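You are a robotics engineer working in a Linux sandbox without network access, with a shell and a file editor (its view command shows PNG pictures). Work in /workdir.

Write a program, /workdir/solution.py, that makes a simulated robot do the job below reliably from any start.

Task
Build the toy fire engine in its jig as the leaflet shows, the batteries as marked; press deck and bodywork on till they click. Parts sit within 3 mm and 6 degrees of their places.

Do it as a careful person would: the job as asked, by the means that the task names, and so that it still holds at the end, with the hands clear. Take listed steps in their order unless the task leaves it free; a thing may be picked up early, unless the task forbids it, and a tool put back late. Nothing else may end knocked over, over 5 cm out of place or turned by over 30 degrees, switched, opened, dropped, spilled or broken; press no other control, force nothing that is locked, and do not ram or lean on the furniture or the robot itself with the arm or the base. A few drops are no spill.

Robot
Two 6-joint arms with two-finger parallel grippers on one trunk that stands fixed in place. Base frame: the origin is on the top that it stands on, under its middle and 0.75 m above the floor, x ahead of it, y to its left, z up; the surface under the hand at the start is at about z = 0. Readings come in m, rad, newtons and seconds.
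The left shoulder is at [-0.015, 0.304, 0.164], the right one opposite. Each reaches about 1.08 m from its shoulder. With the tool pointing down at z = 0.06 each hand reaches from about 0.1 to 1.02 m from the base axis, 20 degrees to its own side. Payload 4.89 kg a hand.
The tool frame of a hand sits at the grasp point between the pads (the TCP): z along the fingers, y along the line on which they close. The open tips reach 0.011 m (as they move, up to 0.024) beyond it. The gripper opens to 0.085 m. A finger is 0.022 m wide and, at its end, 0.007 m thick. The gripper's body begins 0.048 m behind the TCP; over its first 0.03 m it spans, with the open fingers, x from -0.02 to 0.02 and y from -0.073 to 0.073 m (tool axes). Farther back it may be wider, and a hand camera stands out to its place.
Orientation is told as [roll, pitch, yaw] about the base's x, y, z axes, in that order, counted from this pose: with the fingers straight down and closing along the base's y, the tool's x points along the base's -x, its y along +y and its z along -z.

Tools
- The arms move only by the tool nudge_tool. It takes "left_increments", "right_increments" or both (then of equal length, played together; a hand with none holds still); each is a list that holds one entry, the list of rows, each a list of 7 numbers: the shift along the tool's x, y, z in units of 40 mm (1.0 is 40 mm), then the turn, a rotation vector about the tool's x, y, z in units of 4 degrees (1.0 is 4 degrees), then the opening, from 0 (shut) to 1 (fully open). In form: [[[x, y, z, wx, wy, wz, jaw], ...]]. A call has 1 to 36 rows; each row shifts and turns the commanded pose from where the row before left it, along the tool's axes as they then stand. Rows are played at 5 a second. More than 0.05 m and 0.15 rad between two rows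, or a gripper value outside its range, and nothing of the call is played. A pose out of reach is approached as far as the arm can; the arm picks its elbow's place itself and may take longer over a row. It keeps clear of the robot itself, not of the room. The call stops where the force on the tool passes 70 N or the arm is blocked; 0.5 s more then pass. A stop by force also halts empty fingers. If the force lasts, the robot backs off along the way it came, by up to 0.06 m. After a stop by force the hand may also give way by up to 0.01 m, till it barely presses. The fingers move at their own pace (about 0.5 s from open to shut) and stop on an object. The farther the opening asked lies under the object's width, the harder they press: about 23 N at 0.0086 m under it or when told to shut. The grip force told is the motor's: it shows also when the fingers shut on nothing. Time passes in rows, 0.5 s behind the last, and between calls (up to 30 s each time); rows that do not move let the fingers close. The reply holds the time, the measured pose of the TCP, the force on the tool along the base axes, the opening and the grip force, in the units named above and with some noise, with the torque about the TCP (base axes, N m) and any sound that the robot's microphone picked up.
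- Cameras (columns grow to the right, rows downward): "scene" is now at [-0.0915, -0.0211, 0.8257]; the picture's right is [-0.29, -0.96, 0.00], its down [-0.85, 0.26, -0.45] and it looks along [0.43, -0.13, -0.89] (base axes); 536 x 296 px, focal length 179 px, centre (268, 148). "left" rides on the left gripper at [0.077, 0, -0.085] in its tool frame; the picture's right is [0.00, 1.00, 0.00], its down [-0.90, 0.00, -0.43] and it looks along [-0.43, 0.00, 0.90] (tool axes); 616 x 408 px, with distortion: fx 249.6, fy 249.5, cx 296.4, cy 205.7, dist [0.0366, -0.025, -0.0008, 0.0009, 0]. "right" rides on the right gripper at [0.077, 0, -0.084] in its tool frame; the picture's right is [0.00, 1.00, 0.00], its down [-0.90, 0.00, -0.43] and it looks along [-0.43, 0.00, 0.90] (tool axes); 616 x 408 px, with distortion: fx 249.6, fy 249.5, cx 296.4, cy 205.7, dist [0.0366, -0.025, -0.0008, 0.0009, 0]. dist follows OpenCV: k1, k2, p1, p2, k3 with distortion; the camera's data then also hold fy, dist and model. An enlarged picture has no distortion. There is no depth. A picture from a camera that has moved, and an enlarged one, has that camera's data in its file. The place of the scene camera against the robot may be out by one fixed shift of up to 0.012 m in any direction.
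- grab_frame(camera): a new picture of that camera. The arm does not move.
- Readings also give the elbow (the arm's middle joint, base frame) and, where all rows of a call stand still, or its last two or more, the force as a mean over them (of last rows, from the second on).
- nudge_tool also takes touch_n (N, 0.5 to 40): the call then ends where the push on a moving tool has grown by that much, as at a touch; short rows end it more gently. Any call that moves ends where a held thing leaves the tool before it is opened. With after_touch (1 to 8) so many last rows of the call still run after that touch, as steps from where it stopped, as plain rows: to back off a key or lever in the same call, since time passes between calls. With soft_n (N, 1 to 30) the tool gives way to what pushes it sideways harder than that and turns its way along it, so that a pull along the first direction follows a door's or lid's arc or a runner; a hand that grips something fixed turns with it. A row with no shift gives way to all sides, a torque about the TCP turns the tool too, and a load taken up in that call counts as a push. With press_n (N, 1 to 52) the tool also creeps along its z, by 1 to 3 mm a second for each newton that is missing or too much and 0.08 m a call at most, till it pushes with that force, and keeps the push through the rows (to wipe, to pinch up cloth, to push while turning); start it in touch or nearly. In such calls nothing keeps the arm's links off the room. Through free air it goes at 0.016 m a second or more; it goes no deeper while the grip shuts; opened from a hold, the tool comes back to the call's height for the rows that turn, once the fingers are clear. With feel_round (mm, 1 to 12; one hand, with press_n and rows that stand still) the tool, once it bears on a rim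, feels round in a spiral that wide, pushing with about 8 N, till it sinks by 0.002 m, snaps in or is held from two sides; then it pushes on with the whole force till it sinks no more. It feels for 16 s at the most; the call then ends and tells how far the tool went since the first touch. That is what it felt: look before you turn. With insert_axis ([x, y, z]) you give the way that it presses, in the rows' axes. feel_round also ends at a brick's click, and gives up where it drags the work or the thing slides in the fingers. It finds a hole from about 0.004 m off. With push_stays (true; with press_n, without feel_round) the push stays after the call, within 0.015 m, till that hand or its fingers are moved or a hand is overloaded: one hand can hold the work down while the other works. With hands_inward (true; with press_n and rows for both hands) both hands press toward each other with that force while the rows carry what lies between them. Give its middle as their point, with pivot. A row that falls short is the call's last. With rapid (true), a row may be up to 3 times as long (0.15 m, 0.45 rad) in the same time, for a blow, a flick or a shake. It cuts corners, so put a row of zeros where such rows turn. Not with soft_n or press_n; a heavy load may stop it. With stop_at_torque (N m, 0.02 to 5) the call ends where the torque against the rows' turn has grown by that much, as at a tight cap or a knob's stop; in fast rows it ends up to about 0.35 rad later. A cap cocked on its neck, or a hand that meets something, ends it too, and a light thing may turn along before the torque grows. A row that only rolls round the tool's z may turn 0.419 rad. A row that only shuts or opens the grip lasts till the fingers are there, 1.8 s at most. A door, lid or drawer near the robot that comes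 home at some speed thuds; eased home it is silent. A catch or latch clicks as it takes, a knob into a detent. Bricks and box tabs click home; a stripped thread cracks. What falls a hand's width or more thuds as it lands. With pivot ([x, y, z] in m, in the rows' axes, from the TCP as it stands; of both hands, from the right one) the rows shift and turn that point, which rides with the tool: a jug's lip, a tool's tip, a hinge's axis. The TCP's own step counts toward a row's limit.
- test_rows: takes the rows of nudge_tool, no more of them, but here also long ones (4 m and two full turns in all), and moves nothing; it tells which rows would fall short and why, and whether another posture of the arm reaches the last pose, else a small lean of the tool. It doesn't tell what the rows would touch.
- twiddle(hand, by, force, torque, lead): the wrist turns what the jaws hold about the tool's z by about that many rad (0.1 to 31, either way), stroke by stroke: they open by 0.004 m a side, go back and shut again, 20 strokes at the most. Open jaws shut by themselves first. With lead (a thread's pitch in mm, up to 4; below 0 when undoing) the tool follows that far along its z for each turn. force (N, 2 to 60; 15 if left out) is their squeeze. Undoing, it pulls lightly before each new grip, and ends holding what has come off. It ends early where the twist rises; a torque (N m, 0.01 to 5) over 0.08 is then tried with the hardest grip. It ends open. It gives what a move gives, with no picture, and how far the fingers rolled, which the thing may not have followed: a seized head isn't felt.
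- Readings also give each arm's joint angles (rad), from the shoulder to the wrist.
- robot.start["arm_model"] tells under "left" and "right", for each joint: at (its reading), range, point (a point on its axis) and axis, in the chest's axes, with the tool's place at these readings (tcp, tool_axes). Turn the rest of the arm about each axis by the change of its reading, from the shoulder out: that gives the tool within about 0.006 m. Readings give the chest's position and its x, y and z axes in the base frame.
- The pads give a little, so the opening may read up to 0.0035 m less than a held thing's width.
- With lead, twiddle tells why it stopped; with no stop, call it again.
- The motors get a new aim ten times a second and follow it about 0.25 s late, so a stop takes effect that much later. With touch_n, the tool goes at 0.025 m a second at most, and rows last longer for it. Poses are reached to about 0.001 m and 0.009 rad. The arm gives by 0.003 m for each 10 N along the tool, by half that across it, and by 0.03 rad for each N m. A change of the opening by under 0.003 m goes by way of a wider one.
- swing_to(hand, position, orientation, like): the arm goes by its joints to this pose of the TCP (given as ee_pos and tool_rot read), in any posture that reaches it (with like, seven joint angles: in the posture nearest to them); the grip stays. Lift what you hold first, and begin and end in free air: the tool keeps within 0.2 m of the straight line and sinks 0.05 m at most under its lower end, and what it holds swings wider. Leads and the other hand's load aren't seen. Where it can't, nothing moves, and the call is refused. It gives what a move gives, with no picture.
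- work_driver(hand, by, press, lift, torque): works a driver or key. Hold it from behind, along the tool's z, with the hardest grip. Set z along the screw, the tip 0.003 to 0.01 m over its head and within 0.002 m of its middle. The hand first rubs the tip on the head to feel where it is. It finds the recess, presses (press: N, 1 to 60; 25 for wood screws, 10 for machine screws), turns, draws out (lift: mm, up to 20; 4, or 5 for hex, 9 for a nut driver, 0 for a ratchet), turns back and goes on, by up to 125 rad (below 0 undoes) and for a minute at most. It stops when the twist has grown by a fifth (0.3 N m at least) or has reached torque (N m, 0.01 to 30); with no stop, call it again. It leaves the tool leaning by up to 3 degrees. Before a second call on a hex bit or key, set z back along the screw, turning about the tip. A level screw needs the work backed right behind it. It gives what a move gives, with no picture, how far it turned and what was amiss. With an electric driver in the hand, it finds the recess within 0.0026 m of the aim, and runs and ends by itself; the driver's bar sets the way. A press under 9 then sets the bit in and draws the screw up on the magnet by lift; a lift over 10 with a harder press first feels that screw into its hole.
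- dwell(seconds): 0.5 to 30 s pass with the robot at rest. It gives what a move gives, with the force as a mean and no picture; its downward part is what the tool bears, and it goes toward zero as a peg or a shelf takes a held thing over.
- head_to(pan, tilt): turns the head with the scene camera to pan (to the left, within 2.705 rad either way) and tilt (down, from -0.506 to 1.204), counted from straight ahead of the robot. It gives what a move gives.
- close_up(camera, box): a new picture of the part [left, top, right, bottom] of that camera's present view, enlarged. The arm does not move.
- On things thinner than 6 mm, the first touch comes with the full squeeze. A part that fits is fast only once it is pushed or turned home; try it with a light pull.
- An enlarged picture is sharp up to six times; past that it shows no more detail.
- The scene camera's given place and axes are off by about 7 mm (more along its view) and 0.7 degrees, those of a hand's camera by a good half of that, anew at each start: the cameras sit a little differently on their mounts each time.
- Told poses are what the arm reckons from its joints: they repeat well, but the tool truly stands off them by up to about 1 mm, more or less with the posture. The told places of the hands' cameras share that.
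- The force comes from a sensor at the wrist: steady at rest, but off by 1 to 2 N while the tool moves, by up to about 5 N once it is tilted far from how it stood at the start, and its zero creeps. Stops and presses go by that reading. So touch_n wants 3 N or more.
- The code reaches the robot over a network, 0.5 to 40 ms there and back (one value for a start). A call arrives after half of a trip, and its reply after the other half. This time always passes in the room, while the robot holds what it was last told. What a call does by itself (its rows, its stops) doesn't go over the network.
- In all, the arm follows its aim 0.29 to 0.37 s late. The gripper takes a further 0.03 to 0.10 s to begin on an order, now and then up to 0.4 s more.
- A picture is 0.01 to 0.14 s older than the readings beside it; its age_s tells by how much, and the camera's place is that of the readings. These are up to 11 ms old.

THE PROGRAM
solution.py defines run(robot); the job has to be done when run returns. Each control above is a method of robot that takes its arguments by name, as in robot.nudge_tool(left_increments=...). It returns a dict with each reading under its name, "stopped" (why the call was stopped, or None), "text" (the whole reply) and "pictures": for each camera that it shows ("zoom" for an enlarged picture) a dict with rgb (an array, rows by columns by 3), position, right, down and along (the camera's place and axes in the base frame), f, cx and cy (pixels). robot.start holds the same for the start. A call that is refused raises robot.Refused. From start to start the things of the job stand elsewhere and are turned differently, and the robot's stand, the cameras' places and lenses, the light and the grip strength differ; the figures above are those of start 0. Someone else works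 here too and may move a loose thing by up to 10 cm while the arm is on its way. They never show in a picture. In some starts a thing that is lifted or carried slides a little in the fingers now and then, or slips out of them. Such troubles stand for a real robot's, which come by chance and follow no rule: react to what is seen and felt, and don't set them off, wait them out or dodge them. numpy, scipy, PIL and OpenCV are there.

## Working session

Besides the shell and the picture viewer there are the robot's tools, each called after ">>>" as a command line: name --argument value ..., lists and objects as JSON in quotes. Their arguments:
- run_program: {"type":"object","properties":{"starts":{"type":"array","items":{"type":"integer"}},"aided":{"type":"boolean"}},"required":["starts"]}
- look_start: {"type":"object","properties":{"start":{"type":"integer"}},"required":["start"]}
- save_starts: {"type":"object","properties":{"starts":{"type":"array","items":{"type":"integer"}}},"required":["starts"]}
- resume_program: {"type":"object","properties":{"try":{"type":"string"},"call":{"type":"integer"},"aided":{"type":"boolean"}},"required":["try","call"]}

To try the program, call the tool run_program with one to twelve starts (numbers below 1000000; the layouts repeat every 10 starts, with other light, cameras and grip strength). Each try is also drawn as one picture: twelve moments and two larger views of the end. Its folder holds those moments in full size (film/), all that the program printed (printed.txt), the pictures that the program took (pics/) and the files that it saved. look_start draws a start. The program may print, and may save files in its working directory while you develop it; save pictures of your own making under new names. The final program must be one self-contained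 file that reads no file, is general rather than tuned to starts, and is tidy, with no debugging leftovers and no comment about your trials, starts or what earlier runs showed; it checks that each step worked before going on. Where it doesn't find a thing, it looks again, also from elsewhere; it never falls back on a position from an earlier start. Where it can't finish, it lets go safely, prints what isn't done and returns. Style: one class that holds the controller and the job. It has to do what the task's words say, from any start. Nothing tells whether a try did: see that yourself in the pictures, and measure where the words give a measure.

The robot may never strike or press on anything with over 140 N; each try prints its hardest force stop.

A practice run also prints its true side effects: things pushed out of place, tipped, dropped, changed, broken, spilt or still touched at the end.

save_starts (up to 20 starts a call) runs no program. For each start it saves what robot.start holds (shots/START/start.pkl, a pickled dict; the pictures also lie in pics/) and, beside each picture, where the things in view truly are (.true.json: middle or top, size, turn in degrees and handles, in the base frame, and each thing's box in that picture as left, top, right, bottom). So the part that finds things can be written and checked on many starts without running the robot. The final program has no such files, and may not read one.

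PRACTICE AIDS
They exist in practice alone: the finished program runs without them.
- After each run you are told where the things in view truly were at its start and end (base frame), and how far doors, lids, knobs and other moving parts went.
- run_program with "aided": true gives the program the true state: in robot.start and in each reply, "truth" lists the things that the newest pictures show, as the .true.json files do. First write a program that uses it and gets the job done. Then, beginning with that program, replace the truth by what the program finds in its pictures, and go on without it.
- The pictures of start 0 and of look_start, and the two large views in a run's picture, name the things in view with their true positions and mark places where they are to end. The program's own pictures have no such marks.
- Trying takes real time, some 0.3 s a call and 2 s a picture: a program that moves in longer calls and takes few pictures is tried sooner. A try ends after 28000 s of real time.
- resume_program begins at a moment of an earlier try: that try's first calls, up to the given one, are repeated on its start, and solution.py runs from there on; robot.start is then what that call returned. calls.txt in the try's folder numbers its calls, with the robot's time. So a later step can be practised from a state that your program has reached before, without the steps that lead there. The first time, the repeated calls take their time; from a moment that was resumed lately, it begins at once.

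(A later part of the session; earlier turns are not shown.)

>>> run_program --starts '[210,211,212,213,214,215,216,217,218,219]' --aided true

```text
start 210: the program ran to its end; ended at 677 s after 451 calls; force stops 0; side effects: none; picture: runs/041_start210/film.png
truly, at the start (base frame, m): chassis middle [0.155, 0.008, 0.015], turned 69.0 degrees; wheel axle middle [0.243, 0.228, 0.022], turned -3.0 degrees; wheel axle middle [0.35, 0.201, 0.022], turned -94.0 degrees; wheel axle middle [0.387, -0.299, 0.022], turned 50.0 degrees; drive gearbox middle [0.09, -0.241, 0.011], turned -31.0 degrees; penlight battery middle [0.448, -0.112, 0.012], turned 1.0 degrees; penlight battery middle [0.449, -0.159, 0.012], turned 1.0 degrees; bench seat middle [0.425, -0.447, 0.017], turned 2.0 degrees; hose reel middle [0.467, -0.288, 0.01], turned -73.0 degrees; hose reel middle [0.283, -0.052, 0.01], turned 94.0 degrees; deck middle [0.154, -0.565, 0.018], turned -4.0 degrees; cab middle [0.395, -0.755, 0.029], turned 7.0 degrees; light bar middle [0.515, -0.542, 0.008], turned -149.0 degrees; tank body middle [0.366, -0.592, 0.029], turned 88.0 degrees; turntable middle [0.456, -0.381, 0.012], turned -90.0 degrees; ladder middle [0.45, -0.59, 0.006], turned -98.0 degrees
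truly, at the end (base frame, m): chassis middle [0.276, -0.279, 0.037], turned -90.0 degrees; wheel axle middle [0.276, -0.379, 0.034], turned -90.0 degrees; wheel axle middle [0.276, -0.238, 0.034], turned -90.0 degrees; wheel axle middle [0.276, -0.165, 0.034], turned 90.0 degrees; penlight battery middle [0.29, -0.202, 0.033], turned -90.0 degrees; penlight battery middle [0.262, -0.202, 0.033], turned 90.0 degrees; bench seat middle [0.275, -0.368, 0.076], turned -90.0 degrees; hose reel middle [0.262, -0.169, 0.062], turned -43.0 degrees; hose reel middle [0.291, -0.169, 0.062], turned 63.0 degrees; deck middle [0.276, -0.282, 0.049], turned -90.0 degrees; cab middle [0.275, -0.378, 0.081], turned -90.0 degrees; light bar middle [0.275, -0.391, 0.112], turned -90.0 degrees; tank body middle [0.276, -0.272, 0.081], turned -90.0 degrees; turntable middle [0.276, -0.222, 0.108], turned -90.0 degrees; ladder middle [0.276, -0.29, 0.116], turned -90.0 degrees; carton of ladders middle [0.65, -0.72, 0.055], turned -92.0 degrees
slid rear axle 80 [-0.3, 0.5, 0.0] [0.0, 0.0, 0.0]
pick failed battery 161
pick failed turntable 377
pressed ladder True 1 -> 0 449
The fire engine is built.
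calls 451 t 677.0 wall 1014

start 211: the program ran to its end; ended at 866 s after 549 calls; force stops 0; side effects: none; picture: runs/041_start211/film.png
truly, at the start (base frame, m): chassis middle [0.243, 0.03, 0.015], turned -92.0 degrees; wheel axle middle [0.407, 0.214, 0.022], turned 132.0 degrees; wheel axle middle [0.065, -0.119, 0.022], turned 117.0 degrees; wheel axle middle [0.164, -0.221, 0.022], turned -177.0 degrees; drive gearbox middle [0.365, -0.238, 0.011], turned -97.0 degrees; penlight battery middle [0.439, -0.085, 0.012], turned 2.0 degrees; penlight battery middle [0.441, -0.131, 0.012], turned 2.0 degrees; bench seat middle [0.164, -0.115, 0.017], turned -45.0 degrees; hose reel middle [0.321, -0.098, 0.01], turned -9.0 degrees; hose reel middle [0.342, -0.382, 0.01], turned 64.0 degrees; deck middle [0.171, -0.688, 0.018], turned -48.0 degrees; cab middle [0.354, -0.702, 0.029], turned 52.0 degrees; light bar middle [0.104, -0.288, 0.008], turned 31.0 degrees; tank body middle [0.365, -0.492, 0.029], turned 92.0 degrees; turntable middle [0.404, -0.345, 0.012], turned 131.0 degrees; ladder middle [0.48, -0.621, 0.006], turned -68.0 degrees
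truly, at the end (base frame, m): chassis middle [0.276, -0.281, 0.037], turned -90.0 degrees; wheel axle middle [0.277, -0.239, 0.034], turned 90.0 degrees; wheel axle middle [0.276, -0.166, 0.034], turned 90.0 degrees; wheel axle middle [0.276, -0.38, 0.034], turned 90.0 degrees; drive gearbox middle [0.276, -0.31, 0.037], turned -90.0 degrees; penlight battery middle [0.29, -0.203, 0.033], turned -90.0 degrees; penlight battery middle [0.262, -0.204, 0.033], turned 90.0 degrees; bench seat middle [0.275, -0.369, 0.076], turned -90.0 degrees; hose reel middle [0.262, -0.169, 0.062], turned -69.0 degrees; hose reel middle [0.29, -0.17, 0.062], turned 124.0 degrees; deck middle [0.276, -0.284, 0.049], turned -90.0 degrees; cab middle [0.276, -0.38, 0.081], turned -90.0 degrees; light bar middle [0.276, -0.393, 0.112], turned 90.0 degrees; tank body middle [0.276, -0.274, 0.081], turned -90.0 degrees; turntable middle [0.276, -0.224, 0.108], turned -89.0 degrees; ladder middle [0.276, -0.292, 0.116], turned -90.0 degrees
found lightbar 80 (104.6,-288.3,0.0 y-148.6) up [-0.0, 0.0, 1.0] err [-1.0, 0.0, 0.0] yaw 31.0 tilt 0
pick failed lightbar 86
relay deck  False 115
slid chassis 126 [-0.5, 0.5, 0.0] [-0.0, -0.0, -0.0]
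found axle 201 (168.3,-190.0,0.0 y3.9) up [0.0, -0.0, 1.0] err [-0.0, 1.0, 0.0] yaw -176.0 tilt 18
carry failed axle 210 ng left the tool; the commanded pose is 
relay deck  False 300
survey 300
slid cab 438 [0.1, -0.2, -4.0] [0.0, 0.0, 0.0]
488 heard: snap, pop | stopped in row 13 (right hand): the force on the tool changed by as muc
pressed lightbar True 1 -> 1 504
pressed turntable True 1 -> 1 512
pressed cab True 1 -> 0 519
slid ladder 530 [-0.8, -0.0, -4.2] [0.0, 3.2, 0.1]
pressed ladder True 1 -> 0 547
The fire engine is built.
calls 549 t 866.3 wall 1273

start 212: the program ran to its end; ended at 606 s after 410 calls; force stops 0; side effects: none; picture: runs/041_start212/film.png
truly, at the start (base frame, m): chassis middle [0.112, -0.178, 0.015], turned 42.0 degrees; wheel axle middle [0.372, -0.437, 0.022], turned -143.0 degrees; wheel axle middle [0.153, -0.598, 0.022], turned 172.0 degrees; wheel axle middle [0.486, -0.217, 0.022], turned -164.0 degrees; drive gearbox middle [0.419, -0.566, 0.011], turned 105.0 degrees; penlight battery middle [0.468, -0.415, 0.012], turned -8.0 degrees; penlight battery middle [0.462, -0.461, 0.012], turned -8.0 degrees; bench seat middle [0.483, -0.734, 0.017], turned 84.0 degrees; hose reel middle [0.454, -0.314, 0.01], turned -12.0 degrees; hose reel middle [0.487, -0.838, 0.01], turned 109.0 degrees; deck middle [0.107, -0.958, 0.018], turned 85.0 degrees; cab middle [0.352, -0.983, 0.029], turned -103.0 degrees; light bar middle [0.489, -0.621, 0.008], turned 113.0 degrees; tank body middle [0.274, -0.823, 0.029], turned -123.0 degrees; turntable middle [0.353, -0.685, 0.012], turned 16.0 degrees; ladder middle [0.414, -0.833, 0.006], turned -97.0 degrees
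truly, at the end (base frame, m): chassis middle [0.275, -0.58, 0.037], turned -90.0 degrees; wheel axle middle [0.275, -0.538, 0.034], turned 90.0 degrees; wheel axle middle [0.274, -0.68, 0.034], turned -90.0 degrees; wheel axle middle [0.275, -0.466, 0.034], turned 90.0 degrees; drive gearbox middle [0.275, -0.609, 0.037], turned -90.0 degrees; penlight battery middle [0.289, -0.502, 0.033], turned -90.0 degrees; penlight battery middle [0.261, -0.503, 0.033], turned 90.0 degrees; hose reel middle [0.29, -0.47, 0.062], turned -42.0 degrees; hose reel middle [0.261, -0.47, 0.062], turned 138.0 degrees; deck middle [0.275, -0.583, 0.049], turned -90.0 degrees; cab middle [0.274, -0.679, 0.081], turned -90.0 degrees; light bar middle [0.274, -0.692, 0.112], turned 89.0 degrees; tank body middle [0.275, -0.573, 0.081], turned -90.0 degrees; turntable middle [0.275, -0.523, 0.108], turned -90.0 degrees; ladder middle [0.275, -0.591, 0.116], turned -90.0 degrees; leaflet middle [0.629, -0.58, 0.133], turned -90.0 degrees
check failed gearbox 189
pressed gearbox True 0 -> 0 195
pressed gearbox True 0 -> 0 201
pressed ladder True 1 -> 0 408
The fire engine is built.
calls 410 t 606.5 wall 974

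start 213: the program ran to its end; ended at 654 s after 423 calls; force stops 0; side effects: none; picture: runs/041_start213/film.png
truly, at the start (base frame, m): chassis middle [0.262, 0.386, 0.015], turned -82.0 degrees; wheel axle middle [0.509, 0.48, 0.022], turned 18.0 degrees; wheel axle middle [0.041, 0.25, 0.022], turned -146.0 degrees; wheel axle middle [0.061, 0.125, 0.022], turned 77.0 degrees; drive gearbox middle [0.376, 0.102, 0.011], turned -89.0 degrees; penlight battery middle [0.463, 0.204, 0.012], turned 8.0 degrees; penlight battery middle [0.47, 0.158, 0.012], turned 8.0 degrees; bench seat middle [0.085, 0.026, 0.017], turned -8.0 degrees; hose reel middle [0.555, 0.275, 0.01], turned 172.0 degrees; hose reel middle [0.521, -0.338, 0.01], turned 98.0 degrees; deck middle [0.223, -0.346, 0.018], turned -106.0 degrees; cab middle [0.479, -0.456, 0.029], turned -49.0 degrees; light bar middle [0.29, -0.167, 0.008], turned -95.0 degrees; tank body middle [0.428, -0.225, 0.029], turned -79.0 degrees; turntable middle [0.192, -0.033, 0.012], turned -40.0 degrees; ladder middle [0.42, -0.1, 0.006], turned -169.0 degrees
truly, at the end (base frame, m): chassis middle [0.275, 0.02, 0.037], turned -90.0 degrees; wheel axle middle [0.276, -0.079, 0.034], turned -90.0 degrees; wheel axle middle [0.275, 0.134, 0.034], turned -90.0 degrees; wheel axle middle [0.275, 0.062, 0.034], turned 90.0 degrees; drive gearbox middle [0.276, -0.009, 0.037], turned -90.0 degrees; penlight battery middle [0.289, 0.098, 0.033], turned -90.0 degrees; penlight battery middle [0.262, 0.097, 0.033], turned 90.0 degrees; bench seat middle [0.276, -0.068, 0.076], turned -90.0 degrees; hose reel middle [0.261, 0.131, 0.062], turned 172.0 degrees; hose reel middle [0.29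, 0.131, 0.062], turned 128.0 degrees; deck middle [0.275, 0.017, 0.049], turned -90.0 degrees; cab middle [0.275, -0.079, 0.081], turned -90.0 degrees; light bar middle [0.275, -0.092, 0.112], turned -89.0 degrees; tank body middle [0.275, 0.027, 0.081], turned -90.0 degrees; turntable middle [0.275, 0.077, 0.108], turned -90.0 degrees; ladder middle [0.276, 0.009, 0.116], turned -89.0 degrees
pick failed chassis 54
slid left battery 156 [-0.3, 0.2, 0.0] [-0.0, 0.1, 0.0]
slid deck 222 [-0.2, 0.2, -0.0] [0.0, -0.1, 0.0]
slid tank 312 [2.2, 0.5, 0.0] [0.0, -0.8, -0.0]
pressed ladder True 1 -> 0 421
The fire engine is built.
calls 423 t 653.5 wall 1003

start 214: the program ran to its end; ended at 681 s after 438 calls; force stops 0; side effects: none; picture: runs/041_start214/film.png
truly, at the start (base frame, m): chassis middle [0.179, 0.112, 0.015], turned 78.0 degrees; wheel axle middle [0.259, 0.176, 0.022], turned -12.0 degrees; wheel axle middle [0.453, 0.227, 0.022], turned -55.0 degrees; wheel axle middle [0.374, -0.092, 0.022], turned 177.0 degrees; drive gearbox middle [0.16, -0.119, 0.011], turned 85.0 degrees; penlight battery middle [0.46, -0.107, 0.012], turned -6.0 degrees; penlight battery middle [0.455, -0.153, 0.012], turned -6.0 degrees; bench seat middle [0.468, -0.616, 0.017], turned 167.0 degrees; hose reel middle [0.21, -0.262, 0.01], turned -176.0 degrees; hose reel middle [0.46, 0.018, 0.01], turned 165.0 degrees; deck middle [0.354, -0.63, 0.018], turned -84.0 degrees; cab middle [0.413, -0.356, 0.029], turned 37.0 degrees; light bar middle [0.384, -0.273, 0.008], turned -99.0 degrees; tank body middle [0.086, -0.622, 0.029], turned 111.0 degrees; turntable middle [0.446, -0.713, 0.012], turned -110.0 degrees; ladder middle [0.488,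 -0.383, 0.006], turned -90.0 degrees
truly, at the end (base frame, m): chassis middle [0.274, -0.279, 0.037], turned -90.0 degrees; wheel axle middle [0.274, -0.237, 0.034], turned -90.0 degrees; wheel axle middle [0.275, -0.165, 0.034], turned -90.0 degrees; wheel axle middle [0.275, -0.379, 0.034], turned 90.0 degrees; drive gearbox middle [0.274, -0.308, 0.037], turned -90.0 degrees; penlight battery middle [0.26, -0.202, 0.033], turned 90.0 degrees; bench seat middle [0.274, -0.367, 0.076], turned -90.0 degrees; hose reel middle [0.26, -0.169, 0.062], turned -176.0 degrees; hose reel middle [0.289, -0.168, 0.062], turned 135.0 degrees; deck middle [0.274, -0.282, 0.049], turned -90.0 degrees; cab middle [0.274, -0.378, 0.081], turned -90.0 degrees; light bar middle [0.274, -0.391, 0.112], turned -90.0 degrees; tank body middle [0.274, -0.272, 0.081], turned -90.0 degrees; turntable middle [0.274, -0.222, 0.108], turned -90.0 degrees; ladder middle [0.274, -0.29, 0.116], turned -90.0 degrees; carton of ladders middle [0.65, -0.72, 0.055], turned -92.0 degrees
pick failed ladder 39
pick failed reel 272
pressed ladder True 1 -> 0 436
The fire engine is built.
calls 438 t 681.0 wall 1079

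start 215: the program ran to its end; ended at 903 s after 525 calls; force stops 0; side effects: none; picture: runs/041_start215/film.png
truly, at the start (base frame, m): chassis middle [0.21, 0.343, 0.015], turned 70.0 degrees; wheel axle middle [0.343, 0.608, 0.024], turned -149.0 degrees; wheel axle middle [0.461, 0.58, 0.022], turned -89.0 degrees; wheel axle middle [0.404, 0.414, 0.024], turned 6.0 degrees; drive gearbox middle [0.349, 0.257, 0.011], turned 109.0 degrees; penlight battery middle [0.433, 0.258, 0.012], turned -5.0 degrees; penlight battery middle [0.429, 0.211, 0.012], turned -5.0 degrees; bench seat middle [0.381, 0.087, 0.017], turned 38.0 degrees; hose reel middle [0.434, 0.013, 0.01], turned -74.0 degrees; hose reel middle [0.202, -0.033, 0.01], turned -51.0 degrees; deck middle [0.129, -0.143, 0.018], turned -93.0 degrees; cab middle [0.293, -0.369, 0.029], turned -83.0 degrees; light bar middle [0.188, 0.176, 0.008], turned 83.0 degrees; tank body middle [0.289, -0.166, 0.029], turned -118.0 degrees; turntable middle [0.51, -0.176, 0.012], turned 180.0 degrees; ladder middle [0.41, -0.136, 0.006], turned -72.0 degrees
truly, at the end (base frame, m): chassis middle [0.276, 0.119, 0.037], turned -90.0 degrees; wheel axle middle [0.277, 0.233, 0.034], turned 90.0 degrees; wheel axle middle [0.276, 0.019, 0.034], turned 90.0 degrees; wheel axle middle [0.277, 0.162, 0.034], turned -90.0 degrees; drive gearbox middle [0.276, 0.09, 0.037], turned -90.0 degrees; penlight battery middle [0.289, 0.198, 0.033], turned -90.0 degrees; bench seat middle [0.276, 0.031, 0.076], turned -90.0 degrees; hose reel middle [0.29, 0.23, 0.062], turned -44.0 degrees; hose reel middle [0.261, 0.23, 0.062], turned -51.0 degrees; deck middle [0.276, 0.116, 0.049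], turned -90.0 degrees; cab middle [0.276, 0.02, 0.081], turned -90.0 degrees; light bar middle [0.276, 0.007, 0.112], turned 90.0 degrees; tank body middle [0.276, 0.126, 0.081], turned -90.0 degrees; turntable middle [0.275, 0.176, 0.108], turned -90.0 degrees; ladder middle [0.276, 0.108, 0.116], turned -90.0 degrees; carton of wheels middle [0.64, 0.54, 0.075], turned -89.0 degrees
pick failed chassis 55
put back chassis 66
found chassis 80 (208.7,344.0,0.0 y69.6) up [0.0, -0.0, 1.0] err [-1.0, -0.0, 0.0] yaw 69.0 tilt 0
found chassis 104 (210.6,402.3,0.0 y69.5) up [0.0, -0.0, 1.0] err [-1.0, -0.0, 0.0] yaw 69.0 tilt 0
pick failed chassis 113
slid chassis 143 [-0.1, 0.5, 0.0] [0.0, 0.1, 0.0]
slid rear axle 164 [-0.4, 0.3, -0.0] [-0.0, 0.0, 0.0]
slid middle axle 185 [-0.7, 0.5, -0.0] [0.0, 0.0, -0.0]
pick failed battery 245
pick failed gearbox 283
slid seat 383 [-0.7, 0.0, 0.0] [0.0, 0.3, -0.0]
slid tank 405 [1.1, 0.6, -0.5] [-0.1, -1.1, -0.0]
set_in turntable True 452 13
pressed ladder True 1 -> 0 523
The fire engine is built.
calls 525 t 902.7 wall 1389

start 216: the program ran to its end; ended at 699 s after 463 calls; force stops 0; side effects: none; picture: runs/041_start216/film.png
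truly, at the start (base frame, m): chassis middle [0.164, -0.119, 0.015], turned 68.0 degrees; wheel axle middle [0.488, 0.113, 0.022], turned 67.0 degrees; wheel axle middle [0.22, 0.107, 0.022], turned 79.0 degrees; wheel axle middle [0.461, -0.002, 0.022], turned 170.0 degrees; drive gearbox middle [0.355, -0.168, 0.011], turned -82.0 degrees; penlight battery middle [0.467, -0.139, 0.012], turned -3.0 degrees; penlight battery middle [0.465, -0.185, 0.012], turned -3.0 degrees; bench seat middle [0.459, -0.37, 0.017], turned -60.0 degrees; hose reel middle [0.4, -0.331, 0.01], turned -103.0 degrees; hose reel middle [0.342, -0.305, 0.01], turned -19.0 degrees; deck middle [0.251, -0.614, 0.018], turned 86.0 degrees; cab middle [0.148, -0.607, 0.029], turned 67.0 degrees; light bar middle [0.48, -0.46, 0.008], turned -131.0 degrees; tank body middle [0.381, -0.585, 0.029], turned 47.0 degrees; turntable middle [0.408, -0.459, 0.012], turned 139.0 degrees; ladder middle [0.191, -0.378, 0.006], turned 84.0 degrees
truly, at the end (base frame, m): chassis middle [0.274, -0.279, 0.037], turned -90.0 degrees; wheel axle middle [0.274, -0.166, 0.034], turned 90.0 degrees; wheel axle middle [0.274, -0.238, 0.034], turned 90.0 degrees; wheel axle middle [0.275, -0.379, 0.034], turned 90.0 degrees; drive gearbox middle [0.275, -0.308, 0.037], turned -90.0 degrees; penlight battery middle [0.288, -0.201, 0.033], turned -90.0 degrees; penlight battery middle [0.261, -0.202, 0.033], turned 90.0 degrees; bench seat middle [0.274, -0.368, 0.076], turned -90.0 degrees; hose reel middle [0.289, -0.168, 0.062], turned -81.0 degrees; hose reel middle [0.26, -0.168, 0.062], turned -19.0 degrees; deck middle [0.274, -0.282, 0.049], turned -90.0 degrees; cab middle [0.274, -0.378, 0.081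], turned -90.0 degrees; light bar middle [0.274, -0.391, 0.112], turned -90.0 degrees; tank body middle [0.275, -0.272, 0.081], turned -90.0 degrees; turntable middle [0.274, -0.222, 0.108], turned -90.0 degrees; ladder middle [0.274, -0.29, 0.116], turned -91.0 degrees
slid chassis 59 [-0.2, -0.2, 0.0] [0.0, 0.0, -0.0]
slid right battery 170 [1.2, 0.2, -0.0] [-0.0, 0.2, -0.0]
pick failed gearbox 188
slid deck 222 [-0.2, -0.1, -0.0] [0.0, -0.1, -0.0]
pick failed reel 244
found reel 256 (411.4,-382.3,0.1 y-52.6) up [0.0, -0.0, 1.0] err [1.0, -1.0, 0.0] yaw -103.0 tilt 0
pick failed reel 265
set_in ladder True 436 10
pressed ladder True 1 -> 0 461
The fire engine is built.
calls 463 t 699.2 wall 1147

start 217: the program ran to its end; ended at 758 s after 459 calls; force stops 0; side effects: none; picture: runs/041_start217/film.png
truly, at the start (base frame, m): chassis middle [0.136, -0.215, 0.015], turned -11.0 degrees; wheel axle middle [0.201, -0.012, 0.022], turned 58.0 degrees; wheel axle middle [0.438, -0.011, 0.022], turned -118.0 degrees; wheel axle middle [0.349, -0.255, 0.024], turned -5.0 degrees; drive gearbox middle [0.478, -0.157, 0.011], turned 119.0 degrees; penlight battery middle [0.43, -0.41, 0.012], turned 24.0 degrees; penlight battery middle [0.449, -0.452, 0.012], turned 24.0 degrees; bench seat middle [0.205, -0.525, 0.017], turned -10.0 degrees; hose reel middle [0.518, -0.729, 0.01], turned 25.0 degrees; hose reel middle [0.208, -0.703, 0.01], turned 167.0 degrees; deck middle [0.092, -0.666, 0.018], turned 103.0 degrees; cab middle [0.395, -0.604, 0.029], turned -176.0 degrees; light bar middle [0.414, -0.33, 0.008], turned -78.0 degrees; tank body middle [0.359, -0.746, 0.029], turned -61.0 degrees; turntable middle [0.46, -0.747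, 0.012], turned 69.0 degrees; ladder middle [0.278, -0.912, 0.006], turned -22.0 degrees
truly, at the end (base frame, m): chassis middle [0.275, -0.481, 0.037], turned -90.0 degrees; wheel axle middle [0.275, -0.439, 0.034], turned -90.0 degrees; wheel axle middle [0.276, -0.581, 0.034], turned 90.0 degrees; wheel axle middle [0.275, -0.367, 0.034], turned -90.0 degrees; drive gearbox middle [0.275, -0.51, 0.037], turned -90.0 degrees; penlight battery middle [0.289, -0.403, 0.033], turned -90.0 degrees; penlight battery middle [0.26, -0.403, 0.033], turned 90.0 degrees; hose reel middle [0.261, -0.37, 0.062], turned 175.0 degrees; hose reel middle [0.289, -0.37, 0.062], turned -133.0 degrees; deck middle [0.275, -0.484, 0.049], turned -90.0 degrees; cab middle [0.275, -0.58, 0.081], turned -90.0 degrees; light bar middle [0.275, -0.593, 0.112], turned -89.0 degrees; tank body middle [0.275, -0.474, 0.081], turned -90.0 degrees; turntable middle [0.275, -0.424, 0.108], turned -90.0 degrees; ladder middle [0.275, -0.492, 0.116], turned -90.0 degrees; leaflet middle [0.607, -0.473, 0.133], turned -92.0 degrees
slid right battery 212 [-0.4, 0.1, -0.0] [0.0, 0.0, -0.0]
slid right reel 306 [0.0, -0.1, 0.0] [-0.0, 0.0, 0.0]
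pressed ladder True 1 -> 0 457
The fire engine is built.
calls 459 t 757.8 wall 1094

start 218: the program ran to its end; ended at 768 s after 503 calls; force stops 0; side effects: none; picture: runs/041_start218/film.png
truly, at the start (base frame, m): chassis middle [0.165, 0.004, 0.015], turned 82.0 degrees; wheel axle middle [0.232, 0.224, 0.022], turned -89.0 degrees; wheel axle middle [0.313, -0.027, 0.024], turned 160.0 degrees; wheel axle middle [0.491, 0.124, 0.022], turned -141.0 degrees; drive gearbox middle [0.368, -0.178, 0.011], turned -76.0 degrees; penlight battery middle [0.47, -0.147, 0.012], turned 12.0 degrees; penlight battery middle [0.48, -0.192, 0.012], turned 12.0 degrees; bench seat middle [0.196, -0.243, 0.017], turned 90.0 degrees; hose reel middle [0.43, -0.33, 0.01], turned -117.0 degrees; hose reel middle [0.404, -0.084, 0.01], turned -11.0 degrees; deck middle [0.147, -0.622, 0.018], turned 134.0 degrees; light bar middle [0.355, -0.293, 0.008], turned -44.0 degrees; tank body middle [0.522, -0.508, 0.029], turned 2.0 degrees; turntable middle [0.381, -0.407, 0.012], turned 173.0 degrees; ladder middle [0.113, -0.272, 0.006], turned 112.0 degrees; leaflet middle [0.624, -0.21, 0.133], turned -91.0 degrees
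truly, at the end (base frame, m): chassis middle [0.275, -0.28, 0.037], turned -90.0 degrees; wheel axle middle [0.275, -0.166, 0.034], turned -90.0 degrees; wheel axle middle [0.275, -0.38, 0.034], turned 90.0 degrees; wheel axle middle [0.275, -0.238, 0.034], turned -90.0 degrees; drive gearbox middle [0.276, -0.309, 0.037], turned -90.0 degrees; penlight battery middle [0.29, -0.202, 0.033], turned -90.0 degrees; penlight battery middle [0.26, -0.203, 0.033], turned 90.0 degrees; bench seat middle [0.276, -0.368, 0.076], turned -89.0 degrees; hose reel middle [0.289, -0.168, 0.062], turned -87.0 degrees; hose reel middle [0.26, -0.168, 0.062], turned -11.0 degrees; deck middle [0.275, -0.283, 0.049], turned -90.0 degrees; cab middle [0.276, -0.379, 0.081], turned -90.0 degrees; light bar middle [0.276, -0.392, 0.112], turned -90.0 degrees; tank body middle [0.275, -0.273, 0.081], turned -89.0 degrees; turntable middle [0.275, -0.223, 0.108], turned -90.0 degrees; ladder middle [0.275, -0.291, 0.116], turned -90.0 degrees
slid chassis 76 [-0.8, 0.3, -0.0] [-0.0, -0.0, 0.0]
found gearbox 221 (367.5,-179.0,1.1 y-97.0) up [-0.0, 0.1, 1.0] err [-0.0, -0.0, -1.0] yaw -97.0 tilt 0
carry failed gearbox 230 ng left the tool; the commanded pose is 
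slid deck 264 [0.1, 0.4, -2.5] [-0.0, 1.5, 0.1]
slid seat 333 [-0.2, -0.0, -2.9] [-0.0, -0.1, -0.1]
set_in seat True 332 39
pressed ladder True 1 -> 0 501
The fire engine is built.
calls 503 t 767.7 wall 1240

start 219: the program ran to its end; ended at 666 s after 442 calls; force stops 0; side effects: none; picture: runs/041_start219/film.png
truly, at the start (base frame, m): chassis middle [0.097, -0.224, 0.015], turned -150.0 degrees; wheel axle middle [0.309, -0.108, 0.022], turned 96.0 degrees; wheel axle middle [0.47, -0.197, 0.022], turned 60.0 degrees; wheel axle middle [0.23, -0.313, 0.022], turned -40.0 degrees; drive gearbox middle [0.385, -0.518, 0.011], turned -101.0 degrees; penlight battery middle [0.472, -0.393, 0.012], turned 3.0 degrees; penlight battery middle [0.475, -0.439, 0.012], turned 3.0 degrees; bench seat middle [0.511, -0.29, 0.017], turned 159.0 degrees; hose reel middle [0.345, -0.709, 0.01], turned -9.0 degrees; deck middle [0.255, -0.876, 0.018], turned -89.0 degrees; cab middle [0.446, -0.997, 0.029], turned 155.0 degrees; tank body middle [0.344, -0.863, 0.029], turned -90.0 degrees; turntable middle [0.479, -0.593, 0.012], turned -69.0 degrees; ladder middle [0.483, -0.866, 0.006], turned -145.0 degrees; motor cap middle [0.355, 0.085, 0.008], turned -90.0 degrees; thumb nut middle [0.355, 0.155, 0.008], turned -90.0 degrees
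truly, at the end (base frame, m): chassis middle [0.275, -0.58, 0.037], turned -90.0 degrees; wheel axle middle [0.276, -0.539, 0.034], turned -90.0 degrees; wheel axle middle [0.275, -0.467, 0.034], turned -90.0 degrees; wheel axle middle [0.276, -0.68, 0.034], turned -90.0 degrees; drive gearbox middle [0.276, -0.61, 0.037], turned -90.0 degrees; penlight battery middle [0.289, -0.503, 0.033], turned -90.0 degrees; penlight battery middle [0.261, -0.503, 0.033], turned 90.0 degrees; bench seat middle [0.275, -0.669, 0.076], turned -90.0 degrees; hose reel middle [0.261, -0.469, 0.062], turned -58.0 degrees; hose reel middle [0.29, -0.469, 0.062], turned -9.0 degrees; deck middle [0.275, -0.583, 0.049], turned -90.0 degrees; cab middle [0.275, -0.679, 0.081], turned -90.0 degrees; light bar middle [0.275, -0.692, 0.112], turned -91.0 degrees; tank body middle [0.275, -0.573, 0.081], turned -90.0 degrees; turntable middle [0.275, -0.523, 0.108], turned -90.0 degrees; ladder middle [0.275, -0.591, 0.116], turned -90.0 degrees
set_in seat True 281 11
slid tank 311 [0.7, 0.1, 0.0] [-0.0, -1.5, -0.0]
417 heard: snap, pop | stopped in row 14 (right hand): the force on the tool changed by as muc
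pressed ladder True 1 -> 1 418
pressed ladder True 1 -> 1 426
pressed lightbar True 1 -> 1 434
pressed turntable True 1 -> 0 440
The fire engine is built.
calls 442 t 666.3 wall 1070
```

```bash
cd /workdir; ls; ls runs | tail -15; awk 'length>120' src/*.py; diff -r src src_bak11 && echo same; wc -l src/*.py
```

```text
dev
final_v1.py
final_v2.py
pics
runs
shots
solution.py
src
src_bak1
src_bak10
src_bak11
src_bak2
src_bak3
src_bak4
src_bak5
src_bak6
src_bak7
src_bak8
src_bak9
start0
039_start194
039_start195
039_start196
040_start200
041_start210
041_start211
041_start212
041_start213
041_start214
041_start215
041_start216
041_start217
041_start218
041_start219
state_000.pkl
same
   154 src/a_geom.py
   149 src/b_parts.py
   192 src/c_vision.py
   306 src/d_find.py
   346 src/e_arm.py
   463 src/f_job.py
   350 src/g_do.py
  1960 total
```

```bash
cd /workdir; ls runs/041_start215; grep -n -i -E "put back|pick failed|relay|survey" runs/041_start215/log.txt | head -20; echo; grep -n -i -E "put back|pick failed|relay|survey" runs/041_start211/log.txt | head -20
```

```text
calls.txt
film
film.png
fit_008.png
fit_011.png
fit_014.png
fit_017.png
fit_020.png
fit_037.png
fit_040.png
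fit_043.png
fit_046.png
fit_049.png
fit_055.png
fit_058.png
fit_066.png
fit_083.png
fit_086.png
fit_089.png
fit_094.png
fit_107.png
fit_110.png
fit_113.png
fit_118.png
fit_134.png
fit_143.png
fit_151.png
fit_154.png
fit_157.png
fit_164.png
fit_172.png
fit_175.png
fit_178.png
fit_185.png
fit_193.png
fit_196.png
fit_199.png
fit_206.png
fit_214.png
fit_217.png
fit_220.png
fit_223.png
fit_231.png
fit_239.png
fit_242.png
fit_245.png
fit_248.png
fit_261.png
fit_269.png
fit_277.png
fit_280.png
fit_283.png
fit_286.png
fit_294.png
fit_302.png
fit_305.png
fit_308.png
fit_316.png
fit_325.png
fit_328.png
fit_331.png
fit_339.png
fit_347.png
fit_350.png
fit_353.png
fit_361.png
fit_369.png
fit_372.png
fit_375.png
fit_383.png
fit_391.png
fit_394.png
fit_397.png
fit_405.png
fit_415.png
fit_418.png
fit_421.png
fit_429.png
fit_439.png
fit_442.png
fit_445.png
fit_453.png
fit_461.png
fit_470.png
fit_473.png
fit_476.png
fit_484.png
fit_492.png
fit_495.png
fit_498.png
fit_506.png
fit_514.png
fit_517.png
log.txt
pic_004.pkl
pic_008.pkl
pic_011.pkl
pic_014.pkl
pic_017.pkl
pic_020.pkl
pic_023.pkl
pic_026.pkl
pic_029.pkl
pic_032.pkl
pic_037.pkl
pic_040.pkl
pic_043.pkl
pic_046.pkl
pic_049.pkl
pic_052.pkl
pic_055.pkl
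pic_058.pkl
pic_066.pkl
pic_073.pkl
pic_077.pkl
pic_080.pkl
pic_083.pkl
pic_086.pkl
pic_089.pkl
pic_094.pkl
pic_097.pkl
pic_101.pkl
pic_104.pkl
pic_107.pkl
pic_110.pkl
pic_113.pkl
pic_118.pkl
pic_134.pkl
pic_143.pkl
pic_151.pkl
pic_154.pkl
pic_157.pkl
pic_164.pkl
pic_172.pkl
pic_175.pkl
pic_178.pkl
pic_185.pkl
pic_193.pkl
pic_196.pkl
pic_199.pkl
pic_206.pkl
pic_214.pkl
pic_217.pkl
pic_220.pkl
pic_223.pkl
pic_231.pkl
pic_239.pkl
pic_242.pkl
pic_245.pkl
pic_248.pkl
pic_261.pkl
pic_269.pkl
pic_277.pkl
pic_280.pkl
pic_283.pkl
pic_286.pkl
pic_294.pkl
pic_302.pkl
pic_305.pkl
pic_308.pkl
pic_316.pkl
pic_325.pkl
pic_328.pkl
pic_331.pkl
pic_339.pkl
pic_347.pkl
pic_350.pkl
pic_353.pkl
pic_361.pkl
pic_369.pkl
pic_372.pkl
pic_375.pkl
pic_383.pkl
pic_391.pkl
pic_394.pkl
pic_397.pkl
pic_405.pkl
pic_415.pkl
pic_418.pkl
pic_421.pkl
pic_429.pkl
pic_439.pkl
pic_442.pkl
pic_445.pkl
pic_453.pkl
pic_461.pkl
pic_470.pkl
pic_473.pkl
pic_476.pkl
pic_484.pkl
pic_492.pkl
pic_495.pkl
pic_498.pkl
pic_506.pkl
pic_514.pkl
pic_517.pkl
pics
printed.txt
search_080.pkl
search_104.pkl
solution.py
state_052.pkl
state_154.pkl
state_175.pkl
state_196.pkl
state_217.pkl
state_242.pkl
state_280.pkl
state_305.pkl
state_328.pkl
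state_350.pkl
state_372.pkl
state_394.pkl
state_418.pkl
state_442.pkl
state_473.pkl
state_495.pkl
85:pick failed chassis 55
114:put back chassis 66
164:pick failed chassis 113
366:pick failed battery 245
423:pick failed gearbox 283

97:pick failed lightbar 86
127:relay deck  False 115
394:relay deck  False 300
395:survey 300
```

```bash
cd /workdir; sed -n 60,190p runs/041_start215/log.txt | cut -c1-200
```

```text
  identify gearbox ['(349.6,257.2,-0.0 y109.6)']
  identify axle ['(463.2,580.4,-0.1 y91.3)', '(343.5,608.4,-0.1 y30.0)', '(405.5,412.9,-0.5 y6.8)']
  identify battery ['(431.0,210.8,5.0 y-4.3)', '(434.4,257.6,5.0 y-4.2)']
  identify turntable ['(511.5,-175.3,0.0 y-179.7)']
  identify reel ['(434.4,15.9,0.0 y-0.0)', '(200.5,-30.4,0.0 y0.0)']
  identify lightbar ['(188.6,176.0,-0.0 y83.0)']
  identify seat ['(383.0,86.9,-0.0 y35.6)']
== prepare (call 52, t 78, wall 183)
== chassis (call 52, t 78, wall 197)
  PICK chassis right cost 3.3 lean 10 room 2.9 at (210.6,343.4,-0.0 y70.3) goal (275.8,120.1,22.0 y-89.9) tilt 0 w 56
54 t109.0 nudge r 24  (198.8,310.5,92.2 y70.3) F [-1.0, 0.7, 0.5] w72.0 g0 
55 close_up right
   rec 55 chassis (210.6,343.4,-0.0 y70.3) -> (208.2,344.3,1.0 y70.0) q 0.40
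   rec 55 chassis (218.7,366.0,-0.0 y70.3) -> (214.3,360.8,0.3 y70.0) q 0.25
   rec 55 chassis (202.5,320.8,-0.0 y70.3) -> (201.0,327.7,-0.2 y-110.6) q 0.27
   rec 55 chassis (226.8,388.6,-0.0 y70.3) -> (228.6,399.8,0.2 y-109.8) q 0.22
   rec 55 chassis (194.4,298.2,-0.0 y70.3) -> (188.6,288.1,-0.2 y-109.7) q 0.27
   rec 55 chassis (234.9,411.2,-0.0 y70.3) -> (229.9,403.6,0.1 y-109.8) q 0.22
   rec 55 chassis (186.3,275.6,-0.0 y70.3) -> (180.4,266.1,0.3 y-109.7) q 0.29
   rec 55 chassis (243.0,433.8,-0.0 y70.3) -> (238.0,426.1,0.1 y70.0) q 0.16
   rec 55 chassis (178.2,253.0,-0.0 y70.3) -> (172.9,244.2,-0.7 y70.0) q 0.32
   rec 55 gearbox (349.6,257.2,-0.0 y109.6) -> (353.0,260.0,0.1 y108.6) q 0.63
   rec 55 axle (463.2,580.4,-0.1 y91.3) -> (465.4,587.5,2.5 y89.9) q 0.70
   rec 55 axle (343.5,608.4,-0.1 y30.0) -> (345.1,615.6,4.0 y31.2) q 0.69
   TRUE loose chassis [-0.6, -2.1, -0.8] yaw 0.0 tilt 0
pick failed chassis 55
  PICK chassis right cost 3.6 lean 20 room 5.5 at (208.2,344.3,1.0 y70.0) goal (275.8,120.1,22.0 y-89.9) tilt 0 w 56
57 t116.9 nudge r 10  (195.4,309.1,92.7 y69.8) F [-0.9, 1.3, 1.3] w72.0 g0 
58 close_up right
   rec 58 chassis (208.2,344.3,1.0 y70.0) -> (208.1,343.8,2.2 y69.9) q 0.46
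   rec 58 chassis (216.4,366.9,1.0 y70.0) -> (214.6,361.3,1.5 y70.0) q 0.25
   rec 58 chassis (200.0,321.8,1.0 y70.0) -> (197.6,315.0,2.2 y69.9) q 0.33
   rec 58 chassis (224.6,389.4,1.0 y70.0) -> (223.6,386.1,1.3 y69.9) q 0.19
   rec 58 chassis (191.8,299.2,1.0 y70.0) -> (189.3,291.8,2.0 y70.1) q 0.31
   rec 58 chassis (232.9,412.0,1.0 y70.0) -> (233.2,412.4,1.2 y70.0) q 0.19
   rec 58 chassis (183.5,276.7,1.0 y70.0) -> (181.0,269.7,2.8 y69.9) q 0.39
   rec 58 chassis (241.1,434.5,1.0 y70.0) -> (238.5,426.9,1.1 y69.8) q 0.16
   rec 58 chassis (175.3,254.1,1.0 y70.0) -> (170.0,239.5,2.7 y70.0) q 0.39
   rec 58 gearbox (353.0,260.0,0.1 y108.6) -> (353.1,259.8,0.2 y108.5) q 0.68
   rec 58 axle (465.4,587.5,2.5 y89.9) -> (465.8,587.9,3.0 y90.6) q 0.59
   rec 58 axle (345.1,615.6,4.0 y31.2) -> (345.3,614.9,4.9 y31.1) q 0.74
   TRUE loose chassis [-0.1, -2.1, -2.1] yaw 0.1 tilt 0
60 t121.4 nudge r 2  (195.6,309.3,61.0 y69.8) F [-1.0, 1.0, 0.8] w72.0 g0 
61 t123.7 nudge r 3 {'touch_n': 4} (195.4,309.2,26.3 y69.7) F [-1.1, 0.5, 1.0] w72.0 g0 
62 t124.8 nudge r 1  (195.4,309.2,26.2 y69.7) F [-1.2, 0.4, 1.1] w59.0 g0 
63 t125.8 nudge r 1  (195.4,309.1,26.4 y69.7) F [-1.0, 0.3, 1.0] w56.2 g25 
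65 t133.0 nudge r 32  (276.5,156.9,107.0 y-89.7) F [0.3, 0.9, -0.4] w56.2 g25 
66 close_up right
   fit 66 chassis d [0.2, 0.4, 0.0] [0.0, 1.3, 0.0] q 0.16
   fit 66 chassis d [1.1, 0.5, -8.6] [-0.0, -4.3, 0.4] q 0.18
   fit 66 chassis d [0.0, 0.5, -4.0] [0.1, -2.1, 0.6] q 0.22
   fit 66 chassis d [0.3, 0.3, 1.8] [0.0, 3.4, 0.3] q 0.16
   TRUE held chassis [-0.0, -0.7, -2.6] yaw -0.3 tilt 0
  SET chassis False [0.8, -0.2, 60.8] calls 1
put back chassis 66
67 t140.3 nudge r 28  (195.4,309.0,80.0 y69.8) F [-0.9, 1.2, -0.4] w56.2 g25 
68 t146.9 nudge r 30 {'touch_n': 4} (195.0,308.8,26.5 y69.8) F [-1.0, 0.9, 1.9] w56.2 g25 stopped in row 30 (right hand): TOUCH
69 t148.4 nudge r 1  (195.0,308.7,26.4 y69.8) F [-1.0, 0.7, 1.0] w61.2 g0 
70 t149.9 nudge r 4  (195.1,308.7,93.8 y69.8) F [-0.6, 0.7, 0.2] w61.2 g0 
72 t154.7 nudge r 20  (241.2,243.7,269.9 y-0.0) F [-0.7, 0.9, -0.2] w85.3 g0 
73 grab_frame right
74 t162.5 nudge r 34  (-248.0,-703.9,361.1 y-137.5) F [-0.1, 0.9, 0.1] w85.3 g0 
76 t169.4 nudge l 31  (197.6,279.5,253.1 y-1.5) F [0.4, -3.6, 0.0] w85.3 g0 
77 grab_frame left
79 t171.6 nudge l 6  (240.0,442.9,271.2 y-0.1) F [0.3, -2.3, 0.7] w85.3 g0 
80 grab_frame left
  identify chassis ['(209.4,347.1,0.0 y69.8)']
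82 t179.6 nudge l 6  (275.6,380.2,123.0 y2.4) F [0.5, -1.9, 2.5] w85.3 g0 
83 close_up left
85 t181.7 nudge l 7  (276.5,313.3,123.1 y-2.4) F [0.7, -4.1, 0.7] w85.3 g0 
86 close_up left
88 t183.8 nudge l 7  (205.9,310.8,141.0 y2.3) F [0.1, -1.8, -0.9] w85.3 g0 
89 close_up left
found chassis 80 (208.7,344.0,0.0 y69.6) up [0.0, -0.0, 1.0] err [-1.0, -0.0, 0.0] yaw 69.0 tilt 0
  PICK chassis right cost 6.9 lean 30 room 6.0 at (208.7,344.0,0.0 y69.6) goal (275.8,120.1,22.0 y-89.9) tilt 0 w 56
90 t213.7 nudge l 26  (-249.6,703.8,360.6 y137.4) F [-0.3, 0.1, -0.2] w85.3 g0 
92 t222.6 nudge r 36  (191.7,91.9,132.1 y65.9) F [-1.2, 0.2, 0.6] w72.4 g0 
93 t225.4 nudge r 10  (194.9,305.9,93.6 y69.6) F [-1.0, 0.9, 0.8] w72.4 g0 
94 close_up right
   rec 94 chassis (208.7,344.0,0.0 y69.6) -> (196.5,349.5,-0.0 y74.1) q 0.08
   rec 94 chassis (217.1,366.5,0.0 y69.6) -> (208.0,378.6,-0.0 y73.8) q 0.08
   rec 94 chassis (200.4,321.5,0.0 y69.6) -> (186.3,324.0,0.0 y73.8) q 0.10
   rec 94 chassis (225.5,389.0,0.0 y69.6) -> (217.6,400.6,0.1 y74.5) q 0.13
   rec 94 chassis (192.0,299.0,0.0 y69.6) -> (180.4,304.8,-0.0 y74.0) q 0.09
   rec 94 chassis (233.8,411.5,0.0 y69.6) -> (219.4,406.4,0.0 y74.5) q 0.15
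   rec 94 chassis (183.6,276.5,0.0 y69.6) -> (165.4,269.0,-0.1 y73.7) q 0.14
   rec 94 chassis (242.2,434.0,0.0 y69.6) -> (234.4,436.9,-0.0 y65.0) q 0.12
   rec 94 chassis (175.3,254.0,0.0 y69.6) -> (164.4,263.4,-0.1 y74.2) q 0.14
   TRUE loose chassis [54.8, 19.0, 0.1] yaw -0.6 tilt 0
96 t234.2 nudge r 21  (241.1,243.8,270.0 y0.5) F [-0.6, 0.6, 0.3] w85.3 g0 
97 grab_frame right
98 t242.0 nudge r 34  (-251.2,-703.2,360.7 y-137.7) F [-0.4, 0.5, 0.3] w85.3 g0 
100 t248.9 nudge l 31  (200.3,280.9,252.3 y-1.2) F [0.7, -3.9, 0.2] w85.3 g0 
101 grab_frame left
103 t251.1 nudge l 6  (241.4,444.3,270.4 y-0.1) F [0.4, -1.9, 0.9] w85.3 g0 
104 grab_frame left
  identify chassis ['(210.5,405.0,0.1 y69.6)']
106 t258.9 nudge l 6  (243.2,454.8,132.6 y-0.1) F [0.3, -0.6, 2.0] w85.3 g0 
107 close_up left
109 t261.1 nudge l 7  (290.4,405.0,119.1 y-0.1) F [0.2, -3.3, 1.3] w85.3 g0 
110 close_up left
112 t263.2 nudge l 7  (243.6,355.9,132.0 y-0.1) F [0.8, -3.2, -0.2] w85.3 g0 
113 close_up left
found chassis 104 (210.6,402.3,0.0 y69.5) up [0.0, -0.0, 1.0] err [-1.0, -0.0, 0.0] yaw 69.0 tilt 0
pick failed chassis 113
  PICK chassis right cost 7.3 lean 30 room 6.0 at (210.6,402.3,0.0 y69.5) goal (240.0,498.0,0.0 y90.0) tilt 0 w 56
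114 t299.8 nudge l 29  (-250.5,702.0,360.8 y137.6) F [0.2, -0.4, -0.4] w85.3 g0 
116 t307.9 nudge r 36  (217.5,105.3,130.3 y66.5) F [-1.0, 0.1, 0.7] w72.4 g0 
117 t311.0 nudge r 12  (165.2,278.8,91.4 y69.3) F [-1.1, 1.0, 0.7] w72.4 g0 
118 close_up right
   rec 118 chassis (210.6,402.3,0.0 y69.5) -> (208.1,401.8,2.3 y69.2) q 0.49
   rec 118 chassis (219.0,424.8,0.0 y69.5) -> (212.2,413.6,0.5 y69.0) q 0.24
   rec 118 chassis (202.2,379.8,0.0 y69.5) -> (198.6,378.0,0.6 y69.0) q 0.19
   rec 118 chassis (227.4,447.3,0.0 y69.5) -> (222.0,437.4,0.3 y69.4) q 0.17
   rec 118 chassis (193.7,357.3,0.0 y69.5) -> (189.1,352.9,0.8 y69.1) q 0.18
   rec 118 chassis (235.8,469.7,0.0 y69.5) -> (236.8,478.1,0.1 y68.9) q 0.14
   rec 118 chassis (185.3,334.9,0.0 y69.5) -> (179.1,327.6,0.3 y69.2) q 0.19
   rec 118 chassis (244.2,492.2,0.0 y69.5) -> (239.8,484.4,0.2 y69.4) q 0.13
   rec 118 chassis (176.9,312.4,0.0 y69.5) -> (173.6,308.4,-0.1 y69.3) q 0.21
   rec 118 axle (345.3,614.9,4.9 y31.1) -> (343.0,608.2,6.0 y30.2) q 0.71
   TRUE loose chassis [0.8, -1.7, -2.2] yaw -0.2 tilt 0
120 t315.0 nudge r 2  (161.6,278.9,60.9 y69.3) F [-1.6, 0.6, 0.6] w72.4 g0 
121 t317.3 nudge r 3 {'touch_n': 4} (161.6,279.4,25.6 y69.3) F [-1.1, 1.8, 1.1] w72.4 g0 
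122 t318.4 nudge r 1  (161.7,279.5,25.6 y69.4) F [-1.0, 0.9, 0.6] w59.0 g0 
123 t319.5 nudge r 1  (161.7,279.4,25.7 y69.4) F [-1.4, 1.0, 0.6] w56.2 g25 
125 t323.8 nudge r 18  (240.8,366.6,76.2 y89.8) F [-1.2, 0.9, 0.3] w56.2 g26 
126 t330.0 nudge r 30 {'touch_n': 4} (240.7,366.6,25.9 y89.8) F [-1.2, 0.5, 2.0] w56.2 g25 stopped in row 28 (right hand): TOUCH
127 t331.6 nudge r 1  (240.7,366.6,25.9 y89.8) F [-1.3, 0.5, 1.0] w61.2 g0 
128 t333.0 nudge r 4  (240.7,365.7,95.2 y89.8) F [-1.2, 0.8, 0.3] w61.2 g0 
  PICK chassis left cost 7.5 lean 20 room 6.0 at (240.0,498.0,0.0 y90.0) goal (275.8,120.1,22.0 y-89.9) tilt 0 w 56
129 t346.5 nudge r 36  (108.2,-748.2,289.8 y-79.0) F [0.0, 0.5, 0.0] w61.2 g0 
```

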